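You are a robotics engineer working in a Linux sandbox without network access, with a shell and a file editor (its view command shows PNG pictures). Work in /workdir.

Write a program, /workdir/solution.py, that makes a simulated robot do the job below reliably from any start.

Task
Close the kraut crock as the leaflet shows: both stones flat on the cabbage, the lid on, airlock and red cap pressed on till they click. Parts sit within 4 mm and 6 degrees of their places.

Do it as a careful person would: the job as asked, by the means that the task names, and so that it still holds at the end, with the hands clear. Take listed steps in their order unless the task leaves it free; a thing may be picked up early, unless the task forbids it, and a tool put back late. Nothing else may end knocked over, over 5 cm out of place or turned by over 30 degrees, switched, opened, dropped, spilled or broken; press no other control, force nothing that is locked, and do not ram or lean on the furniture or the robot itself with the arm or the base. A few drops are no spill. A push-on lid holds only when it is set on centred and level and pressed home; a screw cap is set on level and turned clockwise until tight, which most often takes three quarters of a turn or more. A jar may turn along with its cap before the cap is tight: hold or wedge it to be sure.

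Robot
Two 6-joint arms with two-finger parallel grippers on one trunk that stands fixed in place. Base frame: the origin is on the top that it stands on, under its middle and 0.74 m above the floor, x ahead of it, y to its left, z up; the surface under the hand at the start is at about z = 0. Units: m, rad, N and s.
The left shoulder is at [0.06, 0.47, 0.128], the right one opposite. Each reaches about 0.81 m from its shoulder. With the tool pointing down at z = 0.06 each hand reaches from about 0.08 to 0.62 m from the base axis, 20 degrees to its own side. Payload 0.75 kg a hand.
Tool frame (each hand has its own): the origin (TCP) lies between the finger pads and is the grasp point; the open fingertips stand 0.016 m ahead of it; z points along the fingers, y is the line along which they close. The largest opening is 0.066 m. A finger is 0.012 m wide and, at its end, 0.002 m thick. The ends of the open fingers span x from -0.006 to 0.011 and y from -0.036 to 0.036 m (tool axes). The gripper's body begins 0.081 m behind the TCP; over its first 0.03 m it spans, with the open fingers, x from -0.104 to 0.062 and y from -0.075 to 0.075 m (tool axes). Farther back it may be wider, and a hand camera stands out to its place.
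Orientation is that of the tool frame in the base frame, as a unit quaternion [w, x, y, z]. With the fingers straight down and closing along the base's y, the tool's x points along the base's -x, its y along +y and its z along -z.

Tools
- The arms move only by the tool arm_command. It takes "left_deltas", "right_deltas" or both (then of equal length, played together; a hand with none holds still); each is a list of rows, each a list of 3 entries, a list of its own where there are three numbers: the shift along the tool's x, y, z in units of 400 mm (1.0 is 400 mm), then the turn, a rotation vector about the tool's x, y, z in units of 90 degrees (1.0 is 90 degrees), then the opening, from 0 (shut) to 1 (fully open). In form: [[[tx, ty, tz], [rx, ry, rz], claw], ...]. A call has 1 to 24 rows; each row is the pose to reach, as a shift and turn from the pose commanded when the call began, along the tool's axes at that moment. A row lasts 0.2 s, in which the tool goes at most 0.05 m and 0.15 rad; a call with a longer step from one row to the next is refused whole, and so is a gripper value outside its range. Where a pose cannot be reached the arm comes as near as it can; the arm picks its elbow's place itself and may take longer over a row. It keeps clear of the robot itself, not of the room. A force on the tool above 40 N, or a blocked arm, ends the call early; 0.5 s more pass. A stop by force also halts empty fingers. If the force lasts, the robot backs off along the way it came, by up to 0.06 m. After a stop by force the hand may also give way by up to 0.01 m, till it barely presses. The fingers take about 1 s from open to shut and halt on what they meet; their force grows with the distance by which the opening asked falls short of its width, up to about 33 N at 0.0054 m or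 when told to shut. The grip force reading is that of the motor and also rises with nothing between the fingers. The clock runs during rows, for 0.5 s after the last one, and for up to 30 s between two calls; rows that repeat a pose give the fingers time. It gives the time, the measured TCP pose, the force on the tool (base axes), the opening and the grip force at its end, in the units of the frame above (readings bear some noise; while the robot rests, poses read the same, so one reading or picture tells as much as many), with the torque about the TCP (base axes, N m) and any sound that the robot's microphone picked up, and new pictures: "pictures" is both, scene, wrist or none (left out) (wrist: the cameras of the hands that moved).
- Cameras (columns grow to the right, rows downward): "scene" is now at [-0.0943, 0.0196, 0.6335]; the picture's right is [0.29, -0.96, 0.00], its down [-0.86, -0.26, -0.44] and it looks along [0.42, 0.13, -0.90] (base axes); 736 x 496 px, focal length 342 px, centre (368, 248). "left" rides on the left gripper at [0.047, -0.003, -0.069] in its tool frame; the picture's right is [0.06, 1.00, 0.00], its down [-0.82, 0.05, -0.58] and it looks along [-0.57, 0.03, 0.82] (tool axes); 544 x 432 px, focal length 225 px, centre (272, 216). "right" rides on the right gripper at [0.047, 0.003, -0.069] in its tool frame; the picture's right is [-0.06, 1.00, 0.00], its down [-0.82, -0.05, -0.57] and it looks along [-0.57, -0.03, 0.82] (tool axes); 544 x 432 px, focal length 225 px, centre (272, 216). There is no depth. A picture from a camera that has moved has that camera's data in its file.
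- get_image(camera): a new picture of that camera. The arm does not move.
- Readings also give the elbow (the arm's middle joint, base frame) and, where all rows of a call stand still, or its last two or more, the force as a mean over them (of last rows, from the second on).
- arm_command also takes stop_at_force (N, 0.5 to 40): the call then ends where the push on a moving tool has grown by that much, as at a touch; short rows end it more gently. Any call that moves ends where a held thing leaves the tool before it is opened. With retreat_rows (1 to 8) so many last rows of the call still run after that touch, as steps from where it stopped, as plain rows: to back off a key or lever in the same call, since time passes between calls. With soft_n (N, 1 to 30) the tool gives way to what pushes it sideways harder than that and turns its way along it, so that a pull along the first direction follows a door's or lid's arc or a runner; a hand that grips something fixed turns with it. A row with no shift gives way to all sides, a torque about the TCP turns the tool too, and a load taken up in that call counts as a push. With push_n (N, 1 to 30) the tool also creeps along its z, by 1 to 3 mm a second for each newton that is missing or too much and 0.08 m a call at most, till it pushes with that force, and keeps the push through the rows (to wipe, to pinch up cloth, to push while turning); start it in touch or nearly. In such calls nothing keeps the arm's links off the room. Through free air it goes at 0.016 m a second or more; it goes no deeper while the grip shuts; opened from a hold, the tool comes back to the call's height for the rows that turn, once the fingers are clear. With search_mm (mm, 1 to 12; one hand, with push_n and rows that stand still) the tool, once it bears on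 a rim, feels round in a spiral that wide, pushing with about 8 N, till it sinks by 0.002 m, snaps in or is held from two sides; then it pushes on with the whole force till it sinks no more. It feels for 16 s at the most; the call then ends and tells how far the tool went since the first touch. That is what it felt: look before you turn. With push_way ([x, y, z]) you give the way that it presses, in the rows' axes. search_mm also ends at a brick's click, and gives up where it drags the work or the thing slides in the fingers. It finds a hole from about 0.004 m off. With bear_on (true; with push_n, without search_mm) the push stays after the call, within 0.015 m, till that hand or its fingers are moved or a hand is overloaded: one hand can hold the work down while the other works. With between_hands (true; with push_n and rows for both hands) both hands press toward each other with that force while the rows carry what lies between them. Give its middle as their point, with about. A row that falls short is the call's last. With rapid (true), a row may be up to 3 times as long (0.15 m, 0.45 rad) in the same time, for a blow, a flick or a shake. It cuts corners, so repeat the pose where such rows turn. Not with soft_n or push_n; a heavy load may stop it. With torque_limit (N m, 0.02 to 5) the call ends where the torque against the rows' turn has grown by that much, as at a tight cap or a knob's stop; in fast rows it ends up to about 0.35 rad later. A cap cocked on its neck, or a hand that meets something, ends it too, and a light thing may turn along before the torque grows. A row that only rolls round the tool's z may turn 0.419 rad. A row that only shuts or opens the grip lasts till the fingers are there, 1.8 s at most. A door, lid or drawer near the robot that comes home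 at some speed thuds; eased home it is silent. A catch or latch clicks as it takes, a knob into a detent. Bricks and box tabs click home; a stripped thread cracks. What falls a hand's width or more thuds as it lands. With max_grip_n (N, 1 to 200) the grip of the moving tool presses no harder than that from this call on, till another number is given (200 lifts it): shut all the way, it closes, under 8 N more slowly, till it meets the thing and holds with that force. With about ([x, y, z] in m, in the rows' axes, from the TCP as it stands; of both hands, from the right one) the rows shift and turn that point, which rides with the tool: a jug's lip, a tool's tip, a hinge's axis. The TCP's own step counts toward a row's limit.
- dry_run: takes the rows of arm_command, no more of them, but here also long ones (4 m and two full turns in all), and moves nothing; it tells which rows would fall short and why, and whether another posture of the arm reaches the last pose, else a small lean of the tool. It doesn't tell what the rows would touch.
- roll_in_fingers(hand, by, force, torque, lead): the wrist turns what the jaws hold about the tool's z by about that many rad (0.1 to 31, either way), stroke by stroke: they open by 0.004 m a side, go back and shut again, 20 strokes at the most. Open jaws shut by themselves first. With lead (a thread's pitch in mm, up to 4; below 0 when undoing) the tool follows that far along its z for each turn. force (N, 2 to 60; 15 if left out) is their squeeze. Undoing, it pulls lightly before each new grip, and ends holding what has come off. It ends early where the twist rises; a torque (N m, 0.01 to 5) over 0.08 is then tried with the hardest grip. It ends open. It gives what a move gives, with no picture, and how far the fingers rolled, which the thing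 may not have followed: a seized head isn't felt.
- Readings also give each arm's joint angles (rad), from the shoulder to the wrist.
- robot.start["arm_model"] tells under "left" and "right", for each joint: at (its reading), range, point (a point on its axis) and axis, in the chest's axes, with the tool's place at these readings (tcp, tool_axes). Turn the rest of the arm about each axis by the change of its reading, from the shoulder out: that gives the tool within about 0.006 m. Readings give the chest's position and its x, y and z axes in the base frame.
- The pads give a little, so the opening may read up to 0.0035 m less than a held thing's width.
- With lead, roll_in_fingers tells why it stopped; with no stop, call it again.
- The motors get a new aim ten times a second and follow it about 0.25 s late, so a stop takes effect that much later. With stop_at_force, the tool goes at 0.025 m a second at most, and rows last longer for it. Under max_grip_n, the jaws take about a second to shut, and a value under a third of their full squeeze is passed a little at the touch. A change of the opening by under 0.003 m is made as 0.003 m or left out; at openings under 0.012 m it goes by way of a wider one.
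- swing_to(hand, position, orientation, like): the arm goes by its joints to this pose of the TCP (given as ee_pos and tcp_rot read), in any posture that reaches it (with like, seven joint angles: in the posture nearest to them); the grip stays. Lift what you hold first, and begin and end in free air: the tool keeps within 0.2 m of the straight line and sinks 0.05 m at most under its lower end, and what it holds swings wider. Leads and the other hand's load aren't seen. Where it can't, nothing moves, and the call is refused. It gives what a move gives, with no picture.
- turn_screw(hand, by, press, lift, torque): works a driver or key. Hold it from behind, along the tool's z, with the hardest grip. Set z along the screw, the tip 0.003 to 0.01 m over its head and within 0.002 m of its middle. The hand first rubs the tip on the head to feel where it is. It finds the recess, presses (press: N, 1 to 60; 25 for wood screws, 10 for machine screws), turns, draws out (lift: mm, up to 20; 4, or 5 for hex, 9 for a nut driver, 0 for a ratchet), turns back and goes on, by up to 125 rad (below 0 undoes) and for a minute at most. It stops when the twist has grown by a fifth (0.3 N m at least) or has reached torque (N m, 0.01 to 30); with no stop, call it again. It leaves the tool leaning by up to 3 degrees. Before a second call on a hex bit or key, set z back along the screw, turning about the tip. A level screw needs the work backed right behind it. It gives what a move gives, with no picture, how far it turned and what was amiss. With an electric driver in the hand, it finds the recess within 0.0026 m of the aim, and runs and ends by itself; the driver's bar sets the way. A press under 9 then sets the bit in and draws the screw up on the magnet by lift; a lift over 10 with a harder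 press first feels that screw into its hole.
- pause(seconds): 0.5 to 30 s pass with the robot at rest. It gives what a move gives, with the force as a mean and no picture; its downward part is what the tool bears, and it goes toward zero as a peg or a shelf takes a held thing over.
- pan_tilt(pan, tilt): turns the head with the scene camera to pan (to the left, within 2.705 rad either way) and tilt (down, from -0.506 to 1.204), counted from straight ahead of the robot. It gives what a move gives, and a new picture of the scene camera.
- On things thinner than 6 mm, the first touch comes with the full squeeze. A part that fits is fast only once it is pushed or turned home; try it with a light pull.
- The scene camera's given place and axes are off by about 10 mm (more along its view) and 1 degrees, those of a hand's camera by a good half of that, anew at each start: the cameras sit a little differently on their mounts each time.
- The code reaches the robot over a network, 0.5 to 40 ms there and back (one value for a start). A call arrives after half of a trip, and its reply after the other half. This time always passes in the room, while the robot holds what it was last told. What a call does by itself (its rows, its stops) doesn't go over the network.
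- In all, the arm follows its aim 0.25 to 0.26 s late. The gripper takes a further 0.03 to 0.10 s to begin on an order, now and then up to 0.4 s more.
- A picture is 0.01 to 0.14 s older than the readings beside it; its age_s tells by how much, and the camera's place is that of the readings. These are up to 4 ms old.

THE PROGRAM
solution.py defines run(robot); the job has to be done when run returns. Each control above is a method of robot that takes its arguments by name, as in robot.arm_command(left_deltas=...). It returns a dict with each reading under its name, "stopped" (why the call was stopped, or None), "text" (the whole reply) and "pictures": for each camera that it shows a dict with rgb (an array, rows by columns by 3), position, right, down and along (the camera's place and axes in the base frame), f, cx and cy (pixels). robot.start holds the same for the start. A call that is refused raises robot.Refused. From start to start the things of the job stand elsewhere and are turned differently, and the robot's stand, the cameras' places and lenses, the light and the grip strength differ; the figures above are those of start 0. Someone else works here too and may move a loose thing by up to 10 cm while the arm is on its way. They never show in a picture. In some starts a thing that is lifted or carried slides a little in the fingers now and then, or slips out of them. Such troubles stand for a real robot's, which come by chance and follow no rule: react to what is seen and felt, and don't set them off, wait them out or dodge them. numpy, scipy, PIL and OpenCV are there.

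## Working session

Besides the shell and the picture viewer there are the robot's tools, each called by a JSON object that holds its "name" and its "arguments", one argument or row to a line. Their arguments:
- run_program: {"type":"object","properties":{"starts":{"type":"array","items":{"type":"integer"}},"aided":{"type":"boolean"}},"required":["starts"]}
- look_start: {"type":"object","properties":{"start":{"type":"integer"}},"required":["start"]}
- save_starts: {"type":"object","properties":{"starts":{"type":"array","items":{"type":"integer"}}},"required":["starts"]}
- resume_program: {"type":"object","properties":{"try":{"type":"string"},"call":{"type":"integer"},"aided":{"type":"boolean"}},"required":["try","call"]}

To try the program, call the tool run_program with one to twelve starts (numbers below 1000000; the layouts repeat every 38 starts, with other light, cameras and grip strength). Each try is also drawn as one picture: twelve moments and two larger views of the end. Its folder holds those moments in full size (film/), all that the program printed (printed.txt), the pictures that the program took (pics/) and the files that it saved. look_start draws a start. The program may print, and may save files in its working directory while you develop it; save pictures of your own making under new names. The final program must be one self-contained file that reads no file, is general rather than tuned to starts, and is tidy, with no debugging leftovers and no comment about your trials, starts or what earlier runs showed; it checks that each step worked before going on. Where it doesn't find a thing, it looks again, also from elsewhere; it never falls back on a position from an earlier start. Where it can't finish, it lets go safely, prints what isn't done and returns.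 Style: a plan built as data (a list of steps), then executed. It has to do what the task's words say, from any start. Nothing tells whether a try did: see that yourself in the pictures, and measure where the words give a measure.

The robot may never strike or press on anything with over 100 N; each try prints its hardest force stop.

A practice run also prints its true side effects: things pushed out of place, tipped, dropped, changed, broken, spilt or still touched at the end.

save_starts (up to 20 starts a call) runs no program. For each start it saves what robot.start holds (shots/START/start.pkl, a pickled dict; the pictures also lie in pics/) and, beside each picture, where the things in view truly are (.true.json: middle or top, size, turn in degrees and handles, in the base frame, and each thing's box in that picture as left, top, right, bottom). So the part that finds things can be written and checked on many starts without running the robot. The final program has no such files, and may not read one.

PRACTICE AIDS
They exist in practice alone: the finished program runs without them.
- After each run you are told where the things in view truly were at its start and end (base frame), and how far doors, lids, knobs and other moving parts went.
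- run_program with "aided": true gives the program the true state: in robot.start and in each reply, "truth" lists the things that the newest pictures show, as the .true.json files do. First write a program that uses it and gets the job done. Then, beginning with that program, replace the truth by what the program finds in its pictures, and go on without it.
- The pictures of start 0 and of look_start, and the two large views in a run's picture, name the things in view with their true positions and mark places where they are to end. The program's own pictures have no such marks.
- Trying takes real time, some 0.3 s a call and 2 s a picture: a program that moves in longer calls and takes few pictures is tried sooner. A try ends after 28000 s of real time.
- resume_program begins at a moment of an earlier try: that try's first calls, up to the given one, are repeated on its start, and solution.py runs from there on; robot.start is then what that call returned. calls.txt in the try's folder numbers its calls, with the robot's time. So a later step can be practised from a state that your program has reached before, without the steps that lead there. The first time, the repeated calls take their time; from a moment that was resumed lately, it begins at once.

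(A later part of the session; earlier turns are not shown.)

View /tmp/sheet6.png

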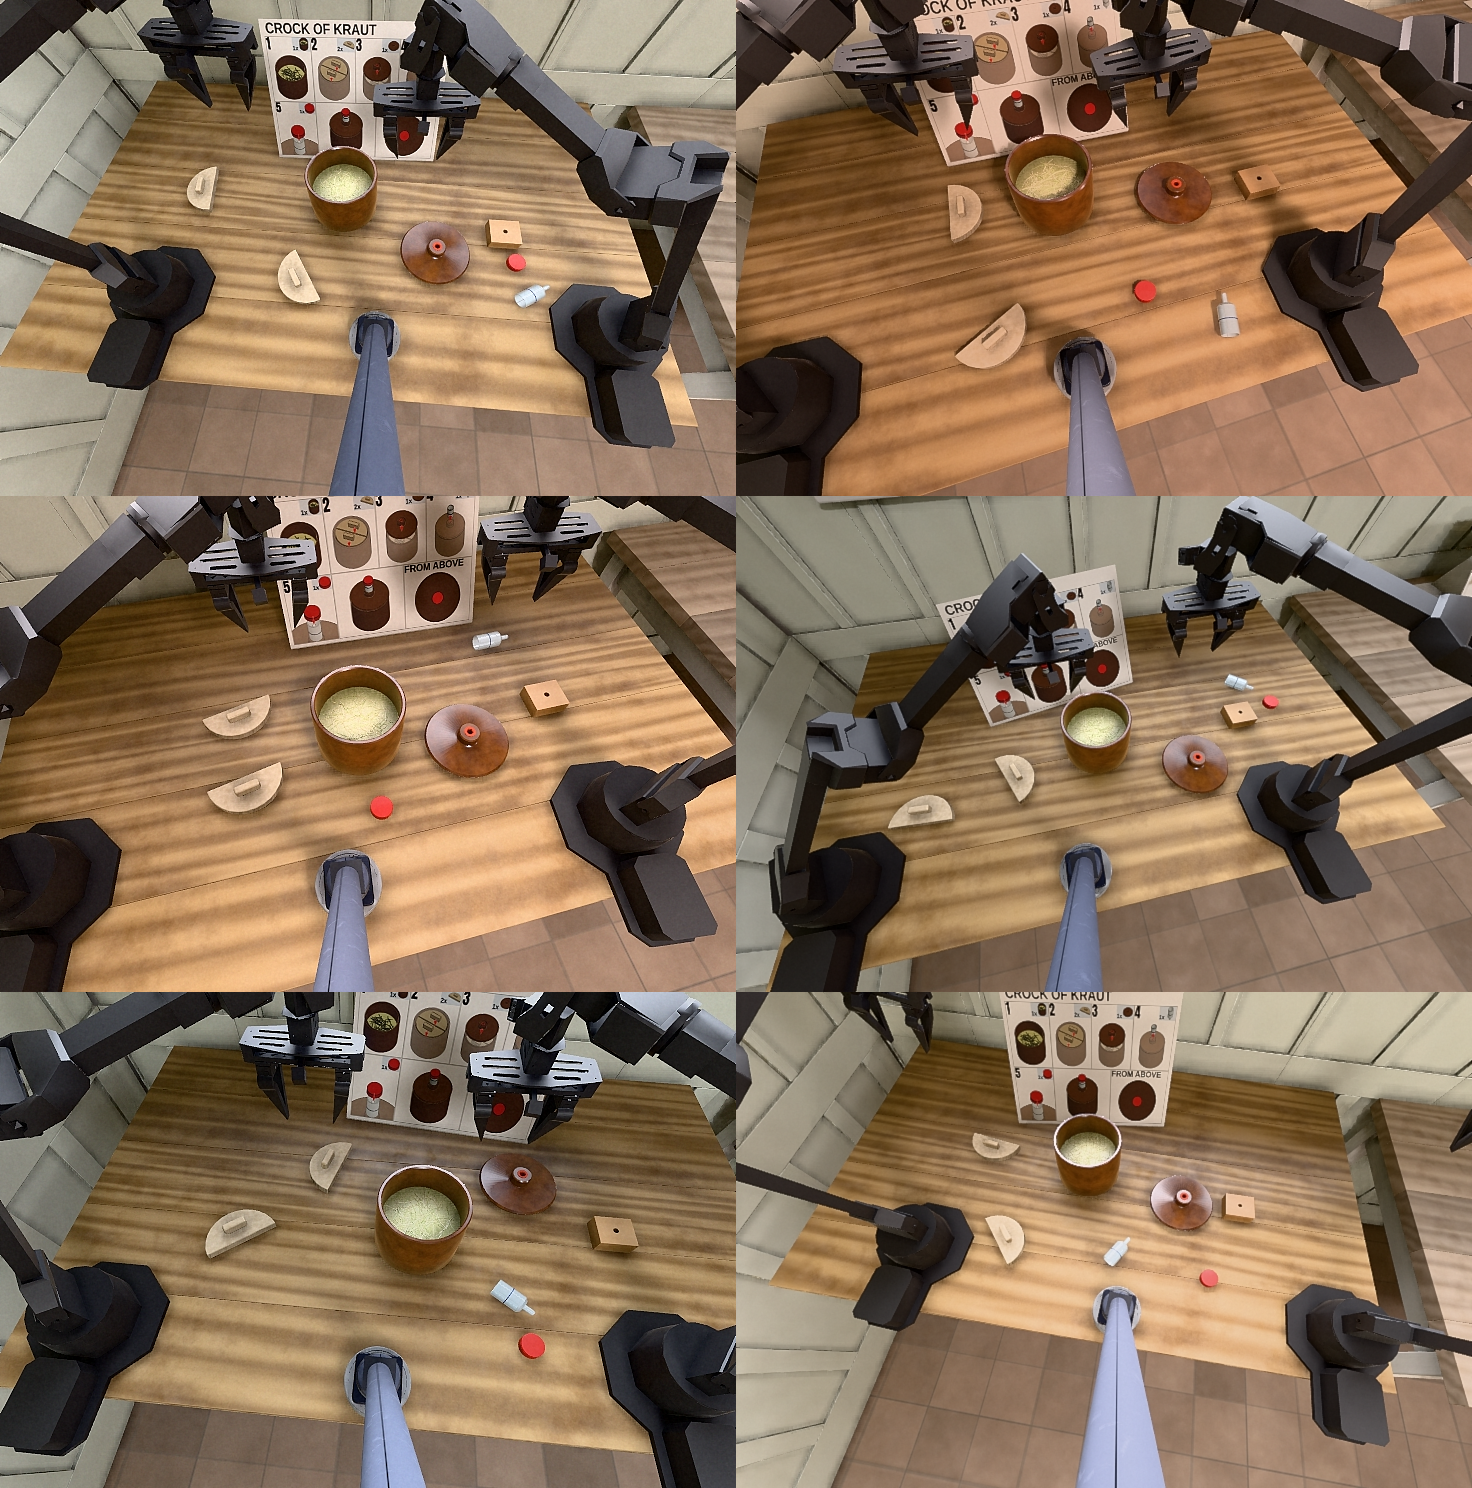

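View /tmp/sheet30.png

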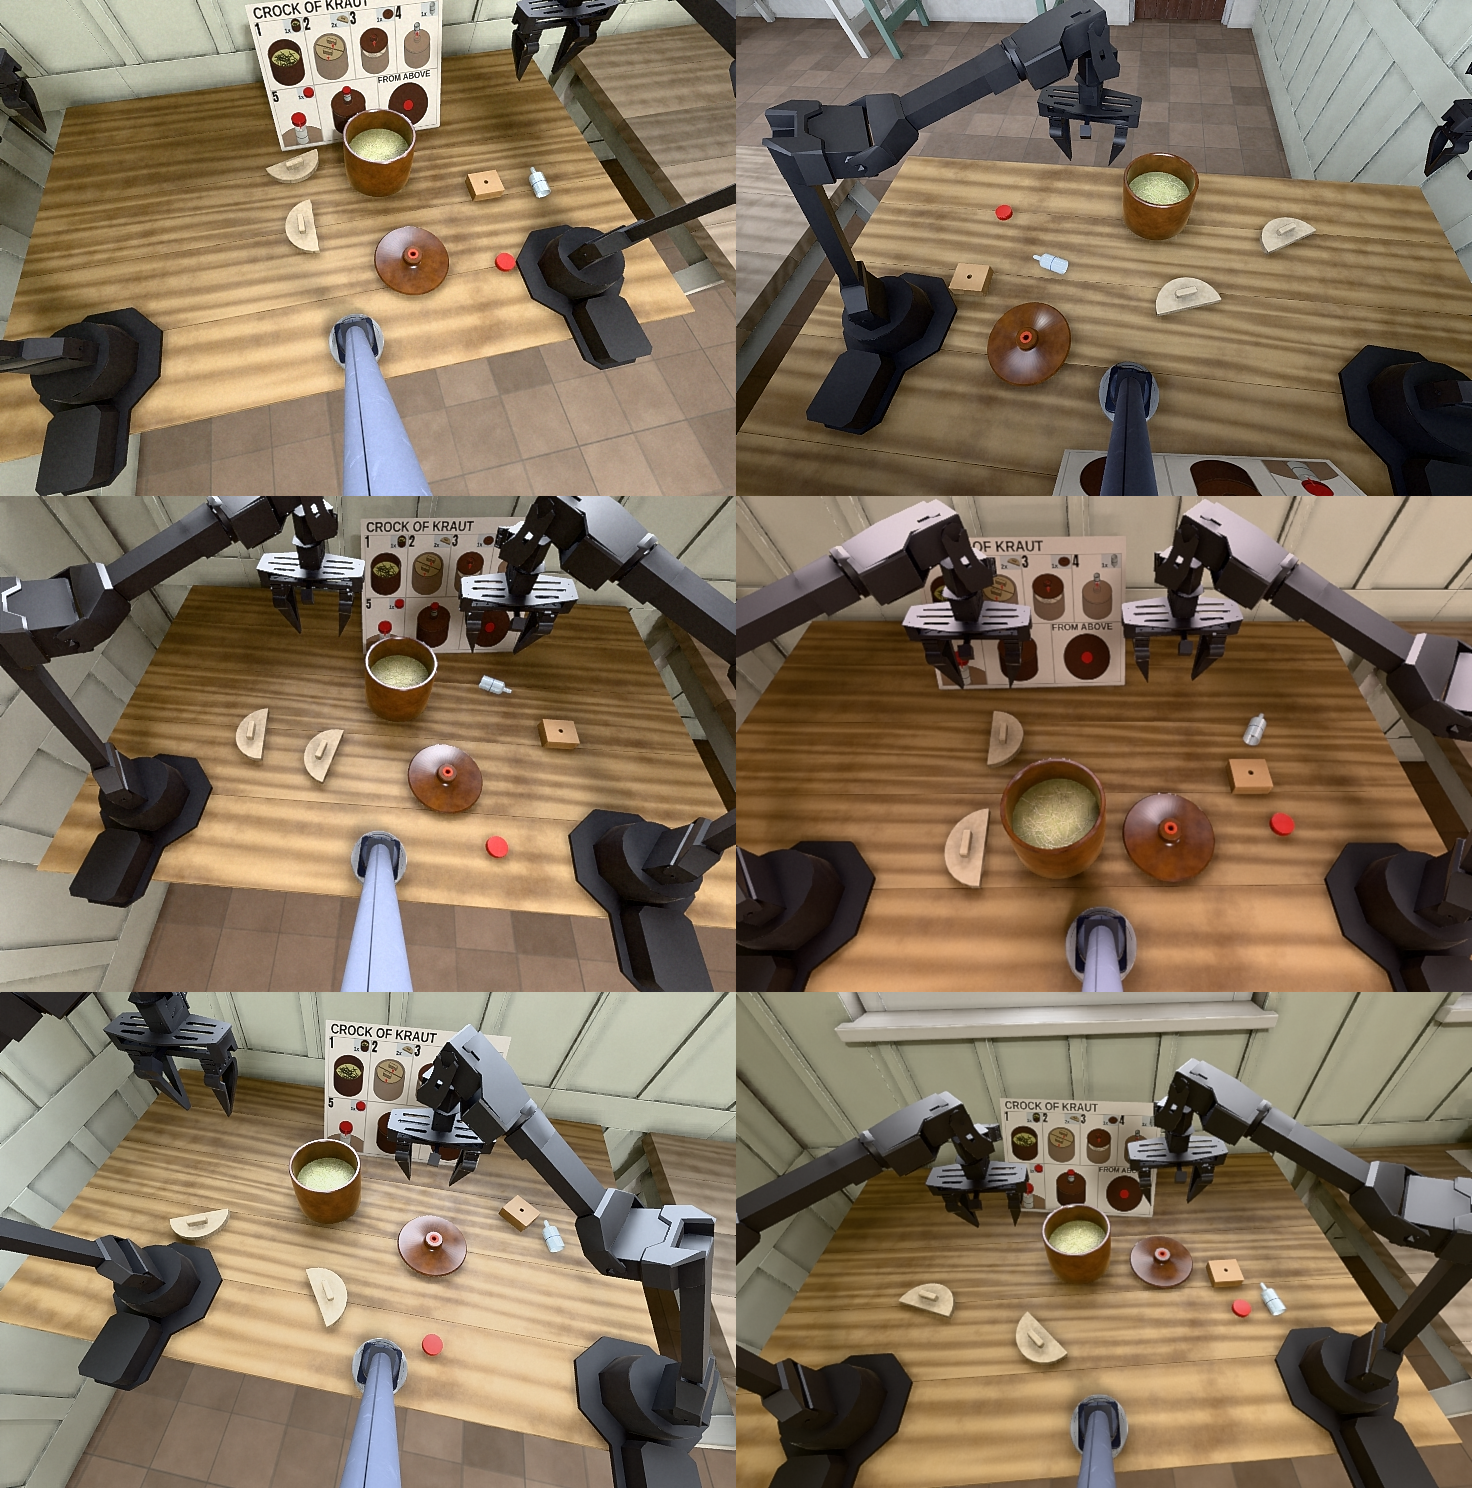

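```bash
cd /workdir; cat > solution.py <<'EOF'
import numpy as np, pickle
def run(robot):
    print(dir(robot))
    r = robot.pan_tilt(pan=0.25, tilt=0.7)
    print(r['text'])
    rows=[[[0,0.03*i,0],[0,0,0],1.0] for i in range(1,12)]
    r=robot.arm_command(left_deltas=rows, right_deltas=[[[0,-0.03*i,0],[0,0,0],1.0] for i in range(1,12)], pictures='both')
    print(r['text']); print(r.keys())
    r=robot.dry_run(left_deltas=[[[0,0,0],[0,-1.0,0],1.0]])
    print(r)
    r=robot.dry_run(left_deltas=[[[0,0,0],[0,1.0,0],1.0]])
    print(r)
    rows=[[[0,0,0],[0,-0.05*i,0],1.0] for i in range(1,13)]
    r=robot.arm_command(right_deltas=rows, left_deltas=rows, pictures='both')
    print(r['text'])
    r=robot.pause(seconds=0.5)
    print(r)
EOF
```

```text
(no output)
```

{"name": "run_program", "arguments": {
  "starts": [0],
  "aided": true
}}

```text
start 0: the program ran to its end; ended at 8 s after 6 calls; force stops 0; side effects: none; picture: runs/004_start0/film.png
truly, at the start (base frame, m): kraut crock middle [0.352, 0.06, 0.063], turned 107.0 degrees; weight stone middle [0.283, 0.25, 0.017], turned -168.0 degrees; weight stone middle [0.26, 0.419, 0.017], turned -109.0 degrees; crock lid middle [0.272, -0.157, 0.02], turned -69.0 degrees; airlock middle [0.107, -0.252, 0.016], turned -172.0 degrees; airlock cap middle [0.026, -0.097, 0.007], turned 143.0 degrees; kraut crock leaflet middle [0.58, 0.198, 0.133], turned -84.0 degrees; drilled block middle [0.255, -0.31, 0.014], turned -85.0 degrees
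truly, at the end (base frame, m): kraut crock middle [0.352, 0.06, 0.063], turned 107.0 degrees; weight stone middle [0.283, 0.25, 0.017], turned -168.0 degrees; weight stone middle [0.26, 0.419, 0.017], turned -109.0 degrees; crock lid middle [0.272, -0.157, 0.02], turned -69.0 degrees; drilled block middle [0.255, -0.31, 0.014], turned -85.0 degrees; kraut crock leaflet middle [0.58, 0.198, 0.133], turned -84.0 degrees
.1, 0.0, 1.9]\nleft_mean force: [1.6, -0.19, 1.33]\nleft_moment: [0.06, 0.07, 0.02]\nleft_opening: 0.0661\nleft_grasp_force: 0.0\nleft_joint angles: [0.627, -0.754, 0.0, 2.386, -0.702, 0.824, 0.929]\nleft_elbow: [-0.071, 0.5652, 0.3869]\nright_ee_pos: [0.3462, -0.1995, 0.248]\nright_tcp_rot: [0.446, -0.008, 0.895, -0.007]\nright_wrist_force: [1.8, 2.3, 0.4]\nright_mean force: [1.99, 2.43, 1.04]\nright_moment: [0.01, 0.01, 0.05]\nright_opening: 0.0661\nright_grasp_force: 0.2\nright_joint angles: [1.134, -0.173, 0.0, 1.965, -0.953, 1.098, 1.466]\nright_elbow: [0.0631, -0.464, 0.434]\nchest position: [-0.0001, 0.0001, 0.128]\nchest axes: [[1.0, 0.0, 0.0], [0.0, 1.0, 0.0], [0.0, 0.0, 1.0]]\nhead pan, tilt: [0.251, 0.698]', 'time_s': 8.1, 'left_ee_pos': [0.331, 0.3903, 0.2492], 'left_tcp_rot': [0.447, 0.001, 0.894, 0.003], 'left_wrist_force': [2.1, 0.0, 1.9], 'left_mean force': [1.6, -0.19, 1.33], 'left_moment': [0.06, 0.07, 0.02], 'left_opening': 0.0661, 'left_grasp_force': 0.0, 'left_joint angles': [0.627, -0.754, 0.0, 2.386, -0.702, 0.824, 0.929], 'left_elbow': [-0.071, 0.5652, 0.3869], 'right_ee_pos': [0.3462, -0.1995, 0.248], 'right_tcp_rot': [0.446, -0.008, 0.895, -0.007], 'right_wrist_force': [1.8, 2.3, 0.4], 'right_mean force': [1.99, 2.43, 1.04], 'right_moment': [0.01, 0.01, 0.05], 'right_opening': 0.0661, 'right_grasp_force': 0.2, 'right_joint angles':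 [1.134, -0.173, 0.0, 1.965, -0.953, 1.098, 1.466], 'right_elbow': [0.0631, -0.464, 0.434], 'chest position': [-0.0001, 0.0001, 0.128], 'chest axes': [[1.0, 0.0, 0.0], [0.0, 1.0, 0.0], [0.0, 0.0, 1.0]], 'head pan, tilt': [0.251, 0.698], 'truth': [{'name': 'kraut crock', 'centre': [0.352, 0.06, 0.063], 'size': [0.158, 0.158, 0.125], 'yaw': 107.0, 'tilt': 0, 'foot_top_z': [0.0, 0.125]}, {'name': 'weight stone', 'centre': [0.283, 0.25, 0.017], 'size': [0.136, 0.066, 0.034], 'yaw': -168.0, 'tilt': 0, 'foot_top_z': [0.0, 0.034]}, {'name': 'weight stone', 'centre': [0.26, 0.419, 0.017], 'size': [0.136, 0.066, 0.034], 'yaw': -109.0, 'tilt': 0, 'foot_top_z': [0.0, 0.034]}, {'name': 'crock lid', 'centre': [0.272, -0.157, 0.02], 'size': [0.158, 0.158, 0.039], 'yaw': -69.0, 'tilt': 0, 'foot_top_z': [0.0, 0.039]}, {'name': 'drilled block', 'centre': [0.255, -0.31, 0.014], 'size': [0.07, 0.06, 0.028], 'yaw': -85.0, 'tilt': 0, 'foot_top_z': [0.0, 0.028]}, {'name': 'kraut crock leaflet', 'centre': [0.58, 0.198, 0.133], 'size': [0.42, 0.193, 0.265], 'yaw': -84.0, 'tilt': 0, 'foot_top_z': [0.0, 0.265]}], 'pictures': {}}
```

```bash
cd /workdir/runs/004_start0; ls -R . | head -60; cut -c1-900 printed.txt | head -120; cat calls.txt | cut -c1-300
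```

```text
.:
calls.txt
film
film.png
pics
printed.txt
solution.py

./film:
00_0s.png
01_0s.png
02_1s.png
03_1s.png
04_1s.png
05_4s.png
06_4s.png
07_7s.png
08_7s.png
09_7s.png
10_8s.png
11_8s.png

./pics:
000_left.json
000_left.png
000_right.json
000_right.png
000_scene.json
000_scene.png
001_scene.json
001_scene.png
002_left.json
002_left.png
002_right.json
002_right.png
002_scene.json
002_scene.png
005_left.json
005_left.png
005_right.json
005_right.png
005_scene.json
005_scene.png
['Refused', '__class__', '__copy__', '__deepcopy__', '__delattr__', '__dict__', '__dir__', '__doc__', '__eq__', '__firstlineno__', '__format__', '__ge__', '__getattr__', '__getattribute__', '__getstate__', '__gt__', '__hash__', '__init__', '__init_subclass__', '__le__', '__lt__', '__module__', '__ne__', '__new__', '__reduce__', '__reduce_ex__', '__repr__', '__setattr__', '__sizeof__', '__static_attributes__', '__str__', '__subclasshook__', '__weakref__', '_answer', '_n', 'start']
time_s: 1.3
left_ee_pos: [0.3306, 0.2569, 0.2479]
left_tcp_rot: [-0.008, 0.002, 1.0, 0.005]
left_wrist_force: [0.3, 0.3, -0.1]
left_moment: [0.04, -0.03, -0.03]
left_opening: 0.0661
left_grasp_force: 0.1
left_joint angles: [0.667, -0.037, 0.0, 1.548, 0.002, 1.649, 0.663]
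left_elbow: [0.0979, 0.4399, 0.43]
right_ee_pos: [0.3443, -0.0672, 0.2453]
right_tcp_rot: [-0.008, -0.005, 1.0, -0.009]
right_wrist_force: [0.3, 0.3, 0.6]
right_moment: [0.0, -0.01, -0.06]
right_opening: 0.0661
right_grasp_force: 0.1
right_joint angles: [0.955, 0.583, 0.0, 0.651, 0.003, 1.932, 0.944]
right_elbow: [0.184, -0.295, 0.346]
chest position: [-0.0001, 0.0001, 0.128]
chest axes: [[1.0, 0.0, 0.0], [0.0, 1.0, 0.0], [0.0, 0.0, 1.0]]
head pan, tilt: [0.251, 0.698]
time_s: 4.0
left_ee_pos: [0.3326, 0.3869, 0.248]
left_tcp_rot: [-0.01, 0.002, 1.0, 0.003]
left_wrist_force: [2.4, -2.3, 1.9]
left_moment: [-0.03, 0.02, 0.04]
left_opening: 0.0661
left_grasp_force: 0.0
left_joint angles: [0.295, -0.23, 0.0, 1.754, 0.002, 1.639, 0.291]
left_elbow: [0.05, 0.4729, 0.434]
right_ee_pos: [0.3469, -0.1973, 0.2448]
right_tcp_rot: [-0.011, -0.004, 1.0, -0.01]
right_wrist_force: [2.4, 3.7, 1.4]
right_moment: [-0.07, 0.01, -0.06]
right_opening: 0.0661
right_grasp_force: 0.1
right_joint angles: [0.759, 0.148, 0.0, 1.326, 0.003, 1.696, 0.752]
right_elbow: [0.1349, -0.3989, 0.416]
left joints allow a turn about the tool's z of: [3.316, -2.618]
right joints allow a turn about the tool's z of: [2.269, -3.665]
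chest position: [-0.0001, 0.0001, 0.128]
chest axes: [[1.0, 0.0, 0.0], [0.0, 1.0, 0.0], [0.0, 0.0, 1.0]]
head pan, tilt: [0.251, 0.698]
dict_keys(['stopped', 'text', 'time_s', 'left_ee_pos', 'left_tcp_rot', 'left_wrist_force', 'left_moment', 'left_opening', 'left_grasp_force', 'left_joint angles', 'left_elbow', 'right_ee_pos', 'right_tcp_rot', 'right_wrist_force', 'right_moment', 'right_opening', 'right_grasp_force', 'right_joint angles', 'right_elbow', "left joints allow a turn about the tool's z of", "right joints allow a turn about the tool's z of", 'chest position', 'chest axes', 'head pan, tilt', 'truth', 'pictures'])
{'stopped': None, 'text': 'every row is in reach', 'every row is in reach': '', 'truth': [{'name': 'kraut crock', 'centre': [0.352, 0.06, 0.063], 'size': [0.158, 0.158, 0.125], 'yaw': 107.0, 'tilt': 0, 'foot_top_z': [0.0, 0.125]}, {'name': 'weight stone', 'centre': [0.283, 0.25, 0.017], 'size': [0.136, 0.066, 0.034], 'yaw': -168.0, 'tilt': 0, 'foot_top_z': [0.0, 0.034]}, {'name': 'weight stone', 'centre': [0.26, 0.419, 0.017], 'size': [0.136, 0.066, 0.034], 'yaw': -109.0, 'tilt': 0, 'foot_top_z': [0.0, 0.034]}, {'name': 'crock lid', 'centre': [0.272, -0.157, 0.02], 'size': [0.158, 0.158, 0.039], 'yaw': -69.0, 'tilt': 0, 'foot_top_z': [0.0, 0.039]}, {'name': 'drilled block', 'centre': [0.255, -0.31, 0.014], 'size': [0.07, 0.06, 0.028], 'yaw': -85.0, 'tilt': 0, 'foot_top_z': [0.0, 0.028]}, {'name': 'kraut crock leaflet', 'centre': [0.58, 0.198, 0.133], 'size': [0.42, 0.193, 0.265], 'yaw': 
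{'stopped': None, 'text': 'left hand would fall short: row 1 (row 1: joint 5 at its end (1 is at the shoulder); short by 0.002 m and 0.908 rad; no clear posture reaches the last pose from here)', 'left hand would fall short': 'row 1 (row 1: joint 5 at its end (1 is at the shoulder); short by 0.002 m and 0.908 rad; no clear posture reaches the last pose from here)', 'truth': [{'name': 'kraut crock', 'centre': [0.352, 0.06, 0.063], 'size': [0.158, 0.158, 0.125], 'yaw': 107.0, 'tilt': 0, 'foot_top_z': [0.0, 0.125]}, {'name': 'weight stone', 'centre': [0.283, 0.25, 0.017], 'size': [0.136, 0.066, 0.034], 'yaw': -168.0, 'tilt': 0, 'foot_top_z': [0.0, 0.034]}, {'name': 'weight stone', 'centre': [0.26, 0.419, 0.017], 'size': [0.136, 0.066, 0.034], 'yaw': -109.0, 'tilt': 0, 'foot_top_z': [0.0, 0.034]}, {'name': 'crock lid', 'centre': [0.272, -0.157, 0.02], 'size': [0.158, 0.158, 0.039], 'yaw': -6
time_s: 7.1
left_ee_pos: [0.3307, 0.39, 0.2495]
left_tcp_rot: [0.445, -0.001, 0.895, 0.002]
left_wrist_force: [1.1, 0.0, 0.9]
left_moment: [0.05, 0.07, 0.01]
left_opening: 0.0661
left_grasp_force: 0.0
left_joint angles: [0.627, -0.754, 0.0, 2.382, -0.695, 0.827, 0.925]
left_elbow: [-0.071, 0.5652, 0.3869]
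right_ee_pos: [0.3462, -0.1995, 0.2475]
right_tcp_rot: [0.444, -0.008, 0.896, -0.006]
right_wrist_force: [1.4, 2.0, 0.6]
right_moment: [0.02, 0.04, 0.03]
right_opening: 0.0661
right_grasp_force: 0.0
right_joint angles: [1.133, -0.173, 0.0, 1.963, -0.948, 1.096, 1.463]
right_elbow: [0.0631, -0.464, 0.434]
left joints allow a turn about the tool's z of: [4.014, -2.094]
right joints allow a turn about the tool's z of: [1.571, -4.538]
chest position: [-0.0001, 0.0001, 0.128]
chest axes: [[1.0, 0.0, 0.0], [0.0, 1.0, 0.0], [0.0, 0.0, 1.0]]
head pan, tilt: [0.251, 0.698]
{'stopped': None, 'text': 'time_s: 8.1\nleft_ee_pos: [0.331, 0.3903, 0.2492]\nleft_tcp_rot: [0.447, 0.001, 0.894, 0.003]\nleft_wrist_force: [2.1, 0.0, 1.9]\nleft_mean force: [1.6, -0.19, 1.33]\nleft_moment: [0.06, 0.07, 0.02]\nleft_opening: 0.0661\nleft_grasp_force: 0.0\nleft_joint angles: [0.627, -0.754, 0.0, 2.386, -0.702, 0.824, 0.929]\nleft_elbow: [-0.071, 0.5652, 0.3869]\nright_ee_pos: [0.3462, -0.1995, 0.248]\nright_tcp_rot: [0.446, -0.008, 0.895, -0.007]\nright_wrist_force: [1.8, 2.3, 0.4]\nright_mean force: [1.99, 2.43, 1.04]\nright_moment: [0.01, 0.01, 0.05]\nright_opening: 0.0661\nright_grasp_force: 0.2\nright_joint angles: [1.134, -0.173, 0.0, 1.965, -0.953, 1.098, 1.466]\nright_elbow: [0.0631, -0.464, 0.434]\nchest position: [-0.0001, 0.0001, 0.128]\nchest axes: [[1.0, 0.0, 0.0], [0.0, 1.0, 0.0], [0.0, 0.0, 1.0]]\nhead pan, tilt: [0.251, 0.698]', 'time_s': 8.1, 'left_ee_pos':
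1 1.3 s pan_tilt
2 4.0 s arm_command
3 4.1 s dry_run
4 4.1 s dry_run
5 7.1 s arm_command
6 8.1 s pause
```

View /workdir/runs/004_start0/film.png

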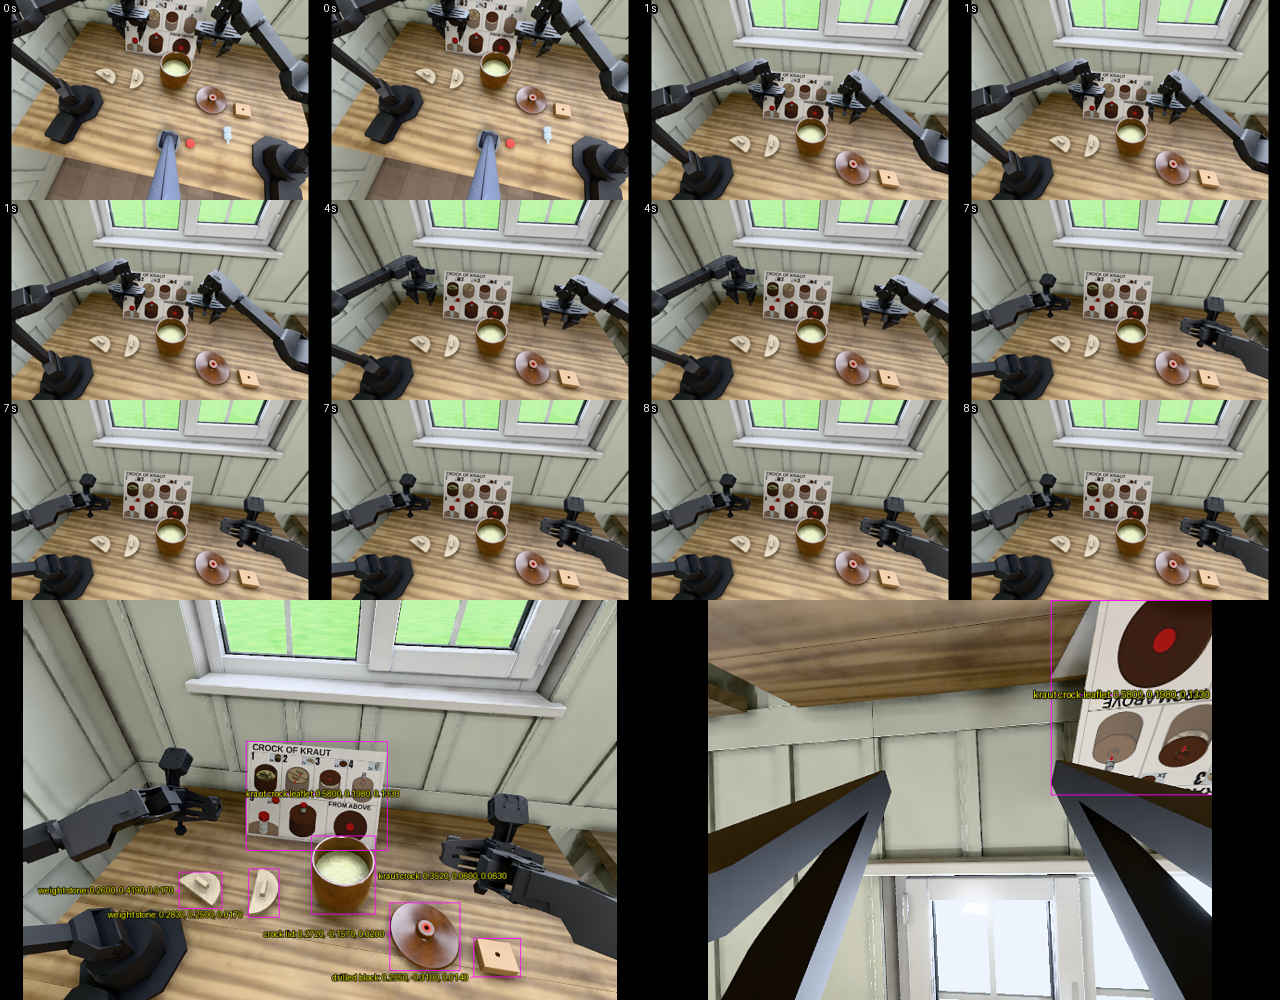

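```bash
mkdir -p /workdir/dev && cd /workdir/dev
cat > xlib.py <<'EOF'
import numpy as np, pickle
from scipy.spatial.transform import Rotation as Rot
def T_(R=np.eye(3), p=(0,0,0)):
    T=np.eye(4); T[:3,:3]=R; T[:3,3]=p; return T
def rv(v): return Rot.from_rotvec(np.array(v,float)).as_matrix()
def lg(R): return Rot.from_matrix(R).as_rotvec()
def qR(q): return Rot.from_quat([q[1],q[2],q[3],q[0]]).as_matrix()
def Rq(R):
    q=Rot.from_matrix(R).as_quat(); return [float(q[3]),float(q[0]),float(q[1]),float(q[2])]
DOWN=np.diag([-1.,1,-1])
def down(yaw,pitch=0.): return rv([0,0,yaw])@DOWN@rv([0,pitch,0])
class X:
    def __init__(s,robot):
        s.robot=robot; s.r=robot.start; s.log=[('start',{},robot.start)]; s.claw={'left':1.,'right':1.}
    def call(s,name,**k):
        r=getattr(s.robot,name)(**k); s.log.append((name,k,r))
        if 'left_ee_pos' in r: s.r=r
        if r.get('stopped'): print('STOPPED',name,r['stopped'])
        return r
    def pose(s,h): return T_(qR(s.r[h+'_tcp_rot']),s.r[h+'_ee_pos'])
    def go(s,h,p,R=None,claw=None,pictures=None,step=0.04,**k):
        T=s.pose(h)
        if R is None: R=T[:3,:3]
        if claw is not None: s.claw[h]=claw
        d=T[:3,:3].T@(np.array(p)-T[:3,3]); w=lg(T[:3,:3].T@R)
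        n=max(1,int(np.ceil(max(np.linalg.norm(d)/step,np.linalg.norm(w)/0.14))))
        if n>22:
            s.go(h,(T[:3,3]+p)/2,T[:3,:3]@rv(w/2),step=step); return s.go(h,p,R,None,pictures,step,**k)
        rows=[[list(map(float,d*i/n/0.4)),list(map(float,w*i/n/(np.pi/2))),s.claw[h]] for i in list(range(1,n+1))+[n]]
        if pictures: k['pictures']=pictures
        return s.call('arm_command',**{h+'_deltas':rows},**k)
    def save(s): pickle.dump(s.log,open('log.pkl','wb'))
EOF
cat > e1.py <<'EOF'
def run(robot):
    x=X(robot)
    try:
        th={t['name']:np.array(t['centre']) for t in robot.start['truth']}
        x.go('left',[0.33,0.40,0.25],down(0))
        h='right'
        def view(h,c,yaw,pitch,dist,xo=0.02,scene=False):
            R=down(yaw,pitch)
            p=np.array(c)-R@np.array([xo,0,dist])
            x.go(h,p,R,pictures='both' if scene else 'wrist')
            print(len(x.log)-1,h,np.round(p,3),np.round(x.pose(h)[:3,3]-p,4),np.round(np.degrees(lg(R.T@x.pose(h)[:3,:3])),2))
        K=np.array([0.352,0.06,0.125])
        view(h,K,0.8,0,0.10,0); view(h,K,0.8,0,0.05,-0.02); view(h,K,1.0,-0.5,0.10,0.0); view(h,K,1.0,-0.8,0.14,0.0,True)
        L=np.array([0.272,-0.157,0.039])
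        x.go(h,L+[0,-0.05,0.2],down(0.9))
        view(h,L,0.9,0,0.12); view(h,L,0.9,0,0.06); view(h,L,0.9,0,0.025,0.03); view(h,L,0.9,-0.6,0.03,0.02); view(h,L,0.9,-0.6,0.08,0.0)
        B=np.array([0.255,-0.31,0.028])
        x.go(h,B+[0,0,0.15],down(0.9))
        view(h,B,0.7,0,0.05)
        A=np.array([0.107,-0.252,0.016])
        view(h,A,1.57,0,0.12); view(h,A,1.7,0,0.045,0.02); view(h,A,0.14,0,0.045,0.0);view(h,A,0.14,0.4,0.045,0.0); view(h,A,1.7,0,0.1); view(h,A,3.28,0,0.045,0.0); view(h,A,3.28,0.4,0.06,-0.02)
        x.go(h,A+[0,0,0.15],down(1.57))
        C=np.array([0.026,-0.097,0.014])
        view(h,C+[0,-0.02,0],1.57,-0.5,0.06,0.0,True)
        x.go(h,A+[0,0,0.15],down(1.57))
        h='left'
        S=np.array([0.283,0.25,0.034])
        view(h,S,0,0,0.15); view(h,S,0.2,0,0.06); view(h,S,0.2,0,0.025,0.02); view(h,S,-1.3,0,0.04,0.0);view(h,S,-1.3,-0.5,0.05,0.0)
        x.go(h,[0.3,0.3,0.25],down(0))
        view(h,[0.53,0.2,0.14],-0.1,-0.8,0.13,0.0); view(h,[0.53,0.3,0.14],-0.1,-0.8,0.10,0.0)
        x.go(h,[0.3,0.3,0.25],down(0))
        for c in (0.75,0.5,0.25,0.0):
            x.go(h,[0.3,0.3,0.25],down(0),claw=c); x.go(h,[0.3,0.3,0.25],down(0),pictures='both'); print(c,x.r['left_opening'],x.r['left_grasp_force'])
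        for ax in range(3):
            for sg in (1,-1):
                o=[]
                for i in range(8):
                    d=[0,0,0]; d[ax]=sg*0.001/0.4
                    p0=x.pose(h)[:3,3]
                    x.call('arm_command',left_deltas=[[d,[0,0,0],0.0]])
                    o.append(np.round((x.pose(h)[:3,3]-p0)*1000,1).tolist())
                print(ax,sg,o)
    finally:
        x.save()
EOF
cat xlib.py e1.py > ../solution.py
```

```text
(no output)
```

{"name": "run_program", "arguments": {
  "starts": [0],
  "aided": true
}}

```text
start 0: the program ran to its end; ended at 99 s after 88 calls; force stops 0; side effects: none; picture: runs/005_start0/film.png
truly, at the start (base frame, m): kraut crock middle [0.352, 0.06, 0.063], turned 107.0 degrees; weight stone middle [0.283, 0.25, 0.017], turned -168.0 degrees; weight stone middle [0.26, 0.419, 0.017], turned -109.0 degrees; crock lid middle [0.272, -0.157, 0.02], turned -69.0 degrees; airlock middle [0.107, -0.252, 0.016], turned -172.0 degrees; airlock cap middle [0.026, -0.097, 0.007], turned 143.0 degrees; kraut crock leaflet middle [0.58, 0.198, 0.133], turned -84.0 degrees; drilled block middle [0.255, -0.31, 0.014], turned -85.0 degrees
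truly, at the end (base frame, m): kraut crock middle [0.352, 0.06, 0.063], turned 107.0 degrees; weight stone middle [0.287, 0.313, 0.017], turned -166.0 degrees; weight stone middle [0.26, 0.419, 0.017], turned -109.0 degrees; crock lid middle [0.272, -0.157, 0.02], turned -69.0 degrees; airlock middle [0.107, -0.252, 0.016], turned -172.0 degrees; airlock cap middle [0.026, -0.097, 0.007], turned 143.0 degrees; drilled block middle [0.255, -0.31, 0.014], turned -85.0 degrees; kraut crock leaflet middle [0.58, 0.198, 0.133], turned -84.0 degrees
0.0007 -0.0019  0.0086] [ 0.09 -0.72 -0.39]
8 right [ 0.284 -0.141  0.099] [0.003  0.0021 0.0037] [ 0.09 -0.97 -0.23]
9 right [ 0.291 -0.134  0.064] [-0.0003  0.0006 -0.0007] [-0.1  -0.05 -0.03]
10 right [ 0.272 -0.157  0.075] [-0.0005 -0.0002 -0.0051] [0.41 1.1  0.24]
11 right [ 0.244 -0.192  0.105] [0.0001 0.0003 0.0013] [-0.15 -0.66  0.42]
13 right [ 0.27  -0.297  0.078] [0.0025 0.0026 0.0057] [ 0.3 -0.5 -0.6]
14 right [ 0.107 -0.232  0.136] [ 0.0032 -0.0032 -0.0071] [-0.32  1.13  1.09]
15 right [ 0.104 -0.232  0.061] [0.0004 0.0055 0.0068] [ 0.47 -1.03  0.18]
16 right [ 0.107 -0.252  0.061] [-0.0013 -0.0001 -0.0026] [ 0.57  0.04 -1.15]
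17 right [ 0.124 -0.25   0.057] [-0.0013 -0.0035 -0.0002] [0.01 0.21 0.53]
18 right [ 0.104 -0.232  0.116] [ 0.0032  0.0004 -0.0021] [-0.12  0.56  0.76]
19 right [ 0.107 -0.252  0.061] [-0.0003  0.0042  0.0049] [ 1.34  0.55 -0.79]
20 right [ 0.102 -0.253  0.079] [ 0.0008 -0.0007 -0.0015] [-0.29 -0.52  0.04]
22 right [ 0.026 -0.146  0.067] [0.0057 0.007  0.0093] [ 0.79 -1.09  0.84]
24 left [0.303 0.25  0.184] [-0.0024  0.0042 -0.0004] [-0.11 -0.11 -0.23]
25 left [0.303 0.254 0.094] [ 0.0039 -0.0046  0.0033] [ 0.41 -0.65  0.68]
26 left [0.303 0.254 0.059] [-0.0007 -0.0007  0.0015] [ 0.11  0.01 -0.13]
27 left [0.283 0.25  0.074] [ 0.0017  0.0017 -0.0063] [ 0.46  0.8  -1.41]
28 left [0.277 0.273 0.078] [-0.0033 -0.0024  0.0022] [ 0.55 -0.08  1.03]
30 left [0.437 0.209 0.231] [0.0038 0.0046 0.0033] [-0.72  0.25 -0.7 ]
31 left [0.459 0.307 0.21 ] [ 0.0002 -0.0023 -0.0087] [ 0.07  0.5  -0.05]
0.75 0.0501 0.0
0.5 0.033 0.0
0.25 0.0171 0.0
0.0 0.0 25.8
0 1 [[-0.1, 0.0, 0.0], [0.0, -0.1, 0.0], [-0.1, -0.2, 0.0], [-1.0, 0.4, 0.0], [-0.1, 0.1, 0.1], [-0.5, 0.4, 0.3], [-0.9, 0.8, 0.1], [-1.0, 0.6, -0.1]]
0 -1 [[-0.1, 0.1, 0.0], [0.0, 0.0, 0.0], [0.0, 0.0, 0.0], [0.0, 0.0, 0.0], [0.0, 0.1, 0.0], [0.4, -0.3, -0.2], [0.1, 0.0, 0.1], [1.2, -0.3, -0.3]]
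1 1 [[0.2, 0.4, 0.0], [1.1, 1.4, 0.5], [0.2, 0.3, 0.0], [0.3, 0.9, -0.2], [0.2, -0.1, 0.0], [0.6, 0.6, 0.2], [0.6, 1.2, 0.0], [0.0, 0.0, 0.0]]
1 -1 [[0.2, 0.5, -0.1], [0.1, 0.0, 0.0], [0.0, 0.0, 0.0], [0.0, 0.0, 0.0], [0.0, 0.0, 0.0], [0.2, -0.3, -0.2], [-0.5, -1.7, -0.1], [0.0, -0.1, -0.1]]
2 1 [[0.0, 0.0, 0.0], [0.2, -0.3, 0.0], [1.0, -1.0, -0.1], [0.2, -0.2, 0.0], [0.5, -0.2, -0.3], [-0.4, -0.2, -2.1], [-0.4, 0.0, -1.4], [0.2, 0.0, -0.9]]
2 -1 [[-0.2, -0.3, 0.0], [-0.5, 0.0, 0.0], [-0.5, 0.4, 0.0], [-0.1, 0.4, 0.5], [-0.1, 0.1, 0.4], [-0.2, 0.0, 1.4], [-0.1, 0.1, 0.5], [0.1, 0.1, 1.5]]
```

```bash
cd /workdir/dev; cat > sheet.py <<'EOF'
import sys
from PIL import Image, ImageDraw
def sheet(paths,out,cols=3,scale=1.0,crop=None):
    ims=[]
    for p in paths:
        im=Image.open(p).convert('RGB') if isinstance(p,str) else Image.fromarray(p)
        if crop: im=im.crop(crop)
        if scale!=1: im=im.resize((int(im.width*scale),int(im.height*scale)),Image.BICUBIC)
        if isinstance(p,str): ImageDraw.Draw(im).text((3,im.height-14),p.split('/')[-1],fill=(0,255,255))
        ims.append(im)
    w=max(i.width for i in ims); h=max(i.height for i in ims)
    W=Image.new('RGB',(w*cols,h*((len(ims)+cols-1)//cols)))
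    for k,im in enumerate(ims): W.paste(im,(w*(k%cols),h*(k//cols)))
    W.save(out)
if __name__=='__main__':
    sheet(sys.argv[4:],sys.argv[1],int(sys.argv[2]),float(sys.argv[3]))
EOF
ls ../runs/005_start0/ ../runs/005_start0/pics | grep -v json | tr '\n' ' '; P=../runs/005_start0/pics; python3 sheet.py /tmp/a.png 3 1 $P/00[2-5]_right.png $P/00[7-9]_right.png $P/01[01]_right.png; python3 sheet.py /tmp/b.png 3 1 $P/01[3-9]_right.png $P/02[02]_right.png;  python3 sheet.py /tmp/c.png 3 1 $P/02[4-8]_left.png $P/03[014]_left.png $P/040_left.png
```

```text
../runs/005_start0/: calls.txt film film.png log.pkl pics printed.txt solution.py  ../runs/005_start0/pics: 000_left.png 000_right.png 000_scene.png 002_right.png 003_right.png 004_right.png 006_right.png 006_scene.png 008_right.png 009_right.png 010_right.png 012_right.png 013_right.png 015_right.png 017_right.png 018_right.png 019_right.png 021_right.png 022_right.png 023_right.png 025_right.png 027_right.png 027_scene.png 029_left.png 030_left.png 031_left.png 033_left.png 034_left.png 037_left.png 038_left.png 042_left.png 042_scene.png 044_left.png 044_scene.png 046_left.png 046_scene.png 048_left.png 048_scene.png Traceback (most recent call last):
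  File "/workdir/dev/sheet.py", line 16, in <module>
    sheet(sys.argv[4:],sys.argv[1],int(sys.argv[2]),float(sys.argv[3]))
    ~~~~~^^^^^^^^^^^^^^^^^^^^^^^^^^^^^^^^^^^^^^^^^^^^^^^^^^^^^^^^^^^^^^
  File "/workdir/dev/sheet.py", line 6, in sheet
    im=Image.open(p).convert('RGB') if isinstance(p,str) else Image.fromarray(p)
       ~~~~~~~~~~^^^
    fp = builtins.open(filename, "rb")
FileNotFoundError: [Errno 2] No such file or directory: '../runs/005_start0/pics/02[4-8]_left.png'
```

View /tmp/a.png

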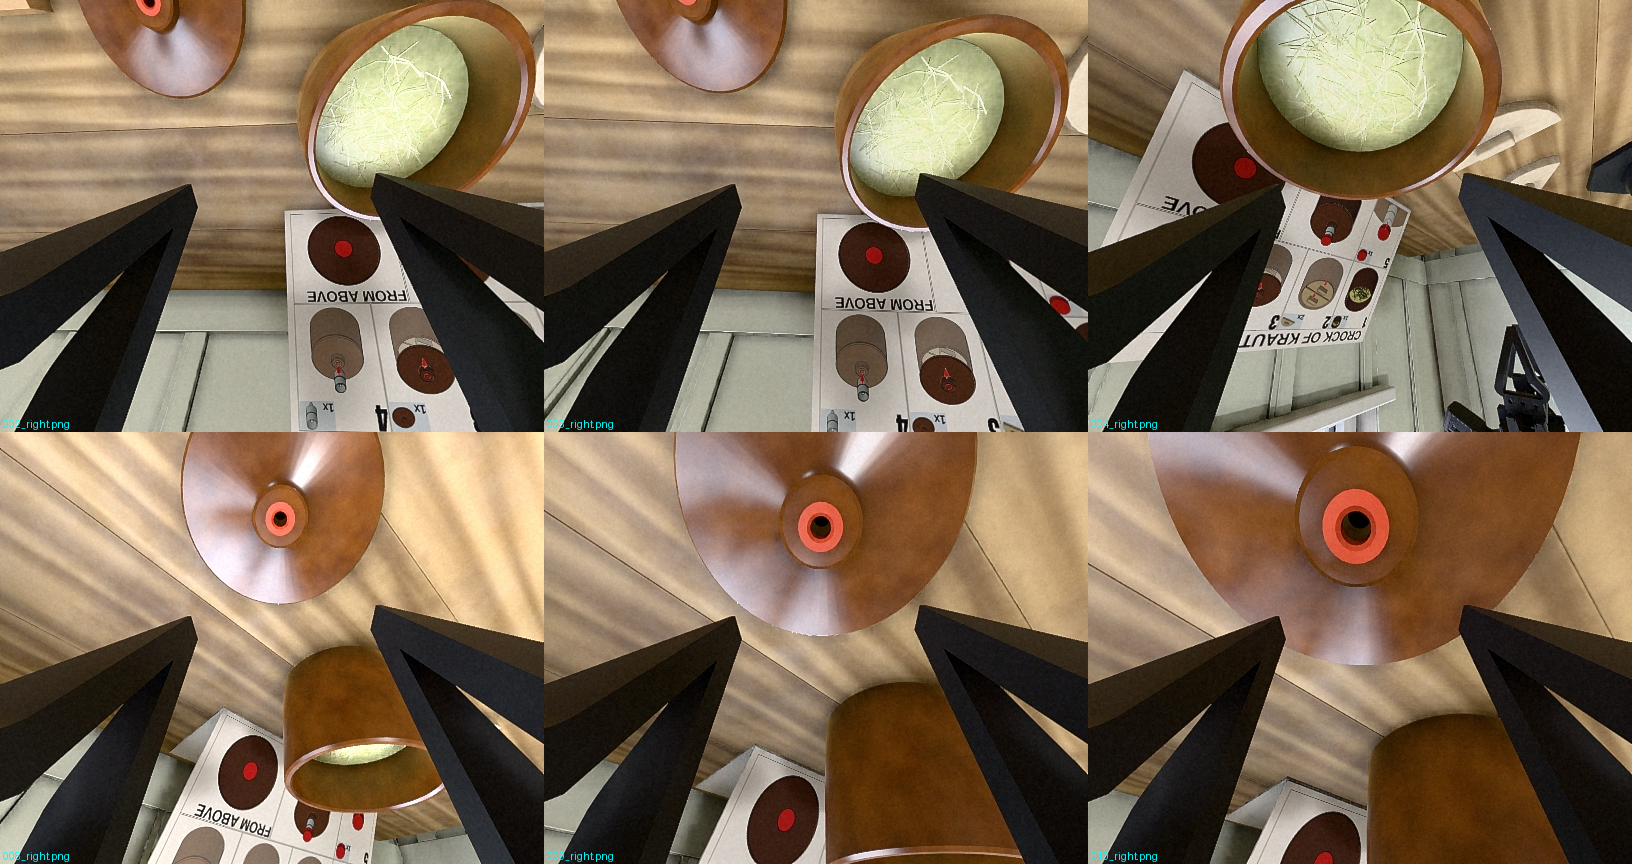

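View /tmp/b.png

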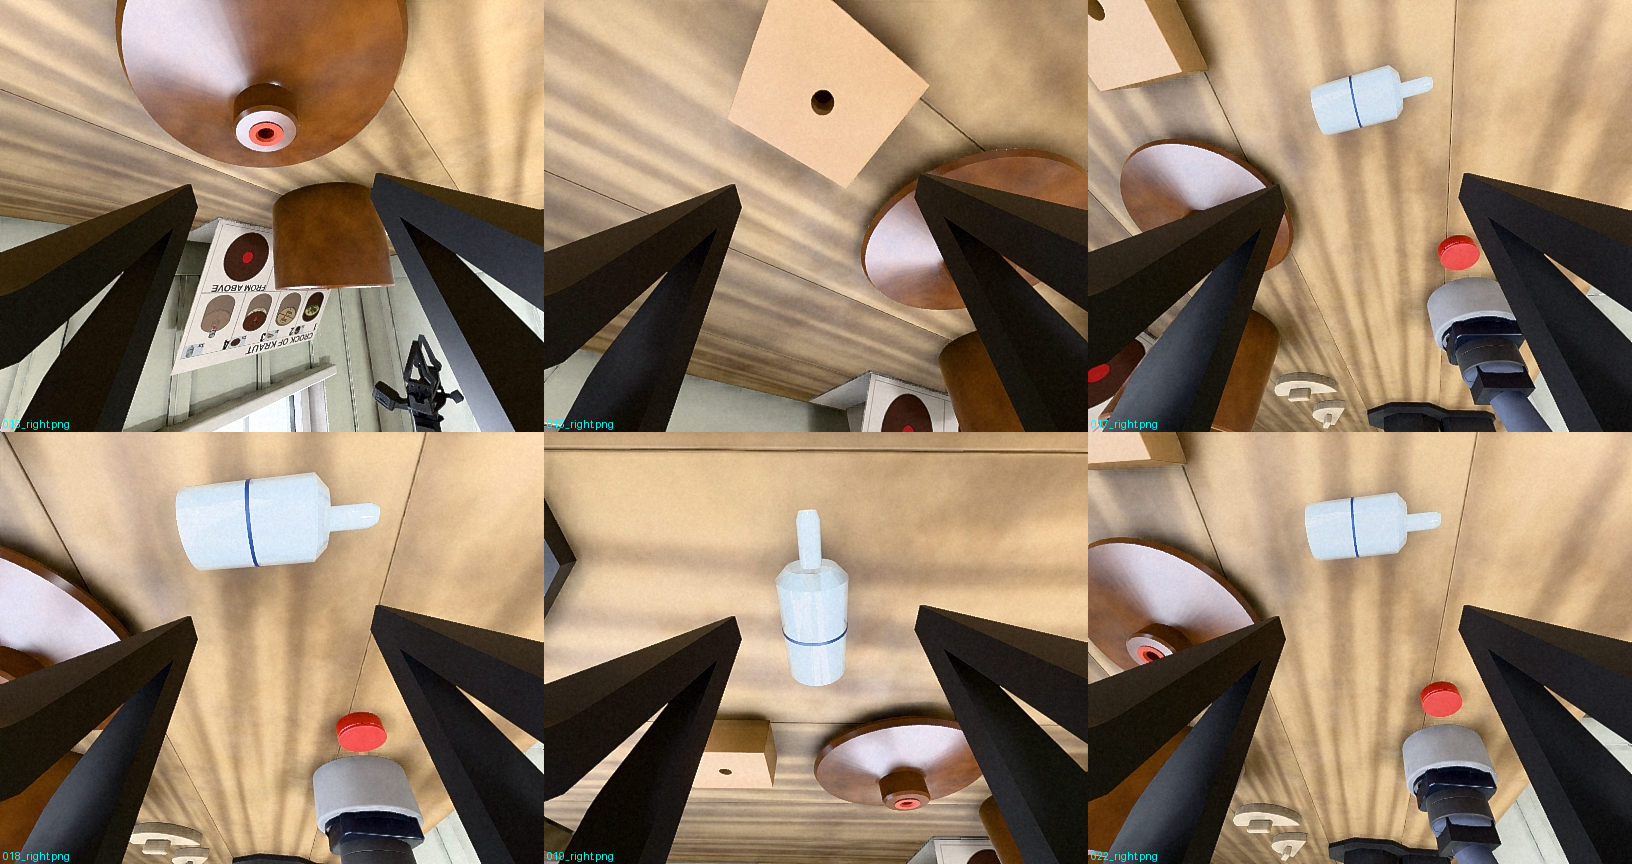

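View /tmp/c.png

```text
The path /tmp/c.png does not exist. Please provide a valid path.
```

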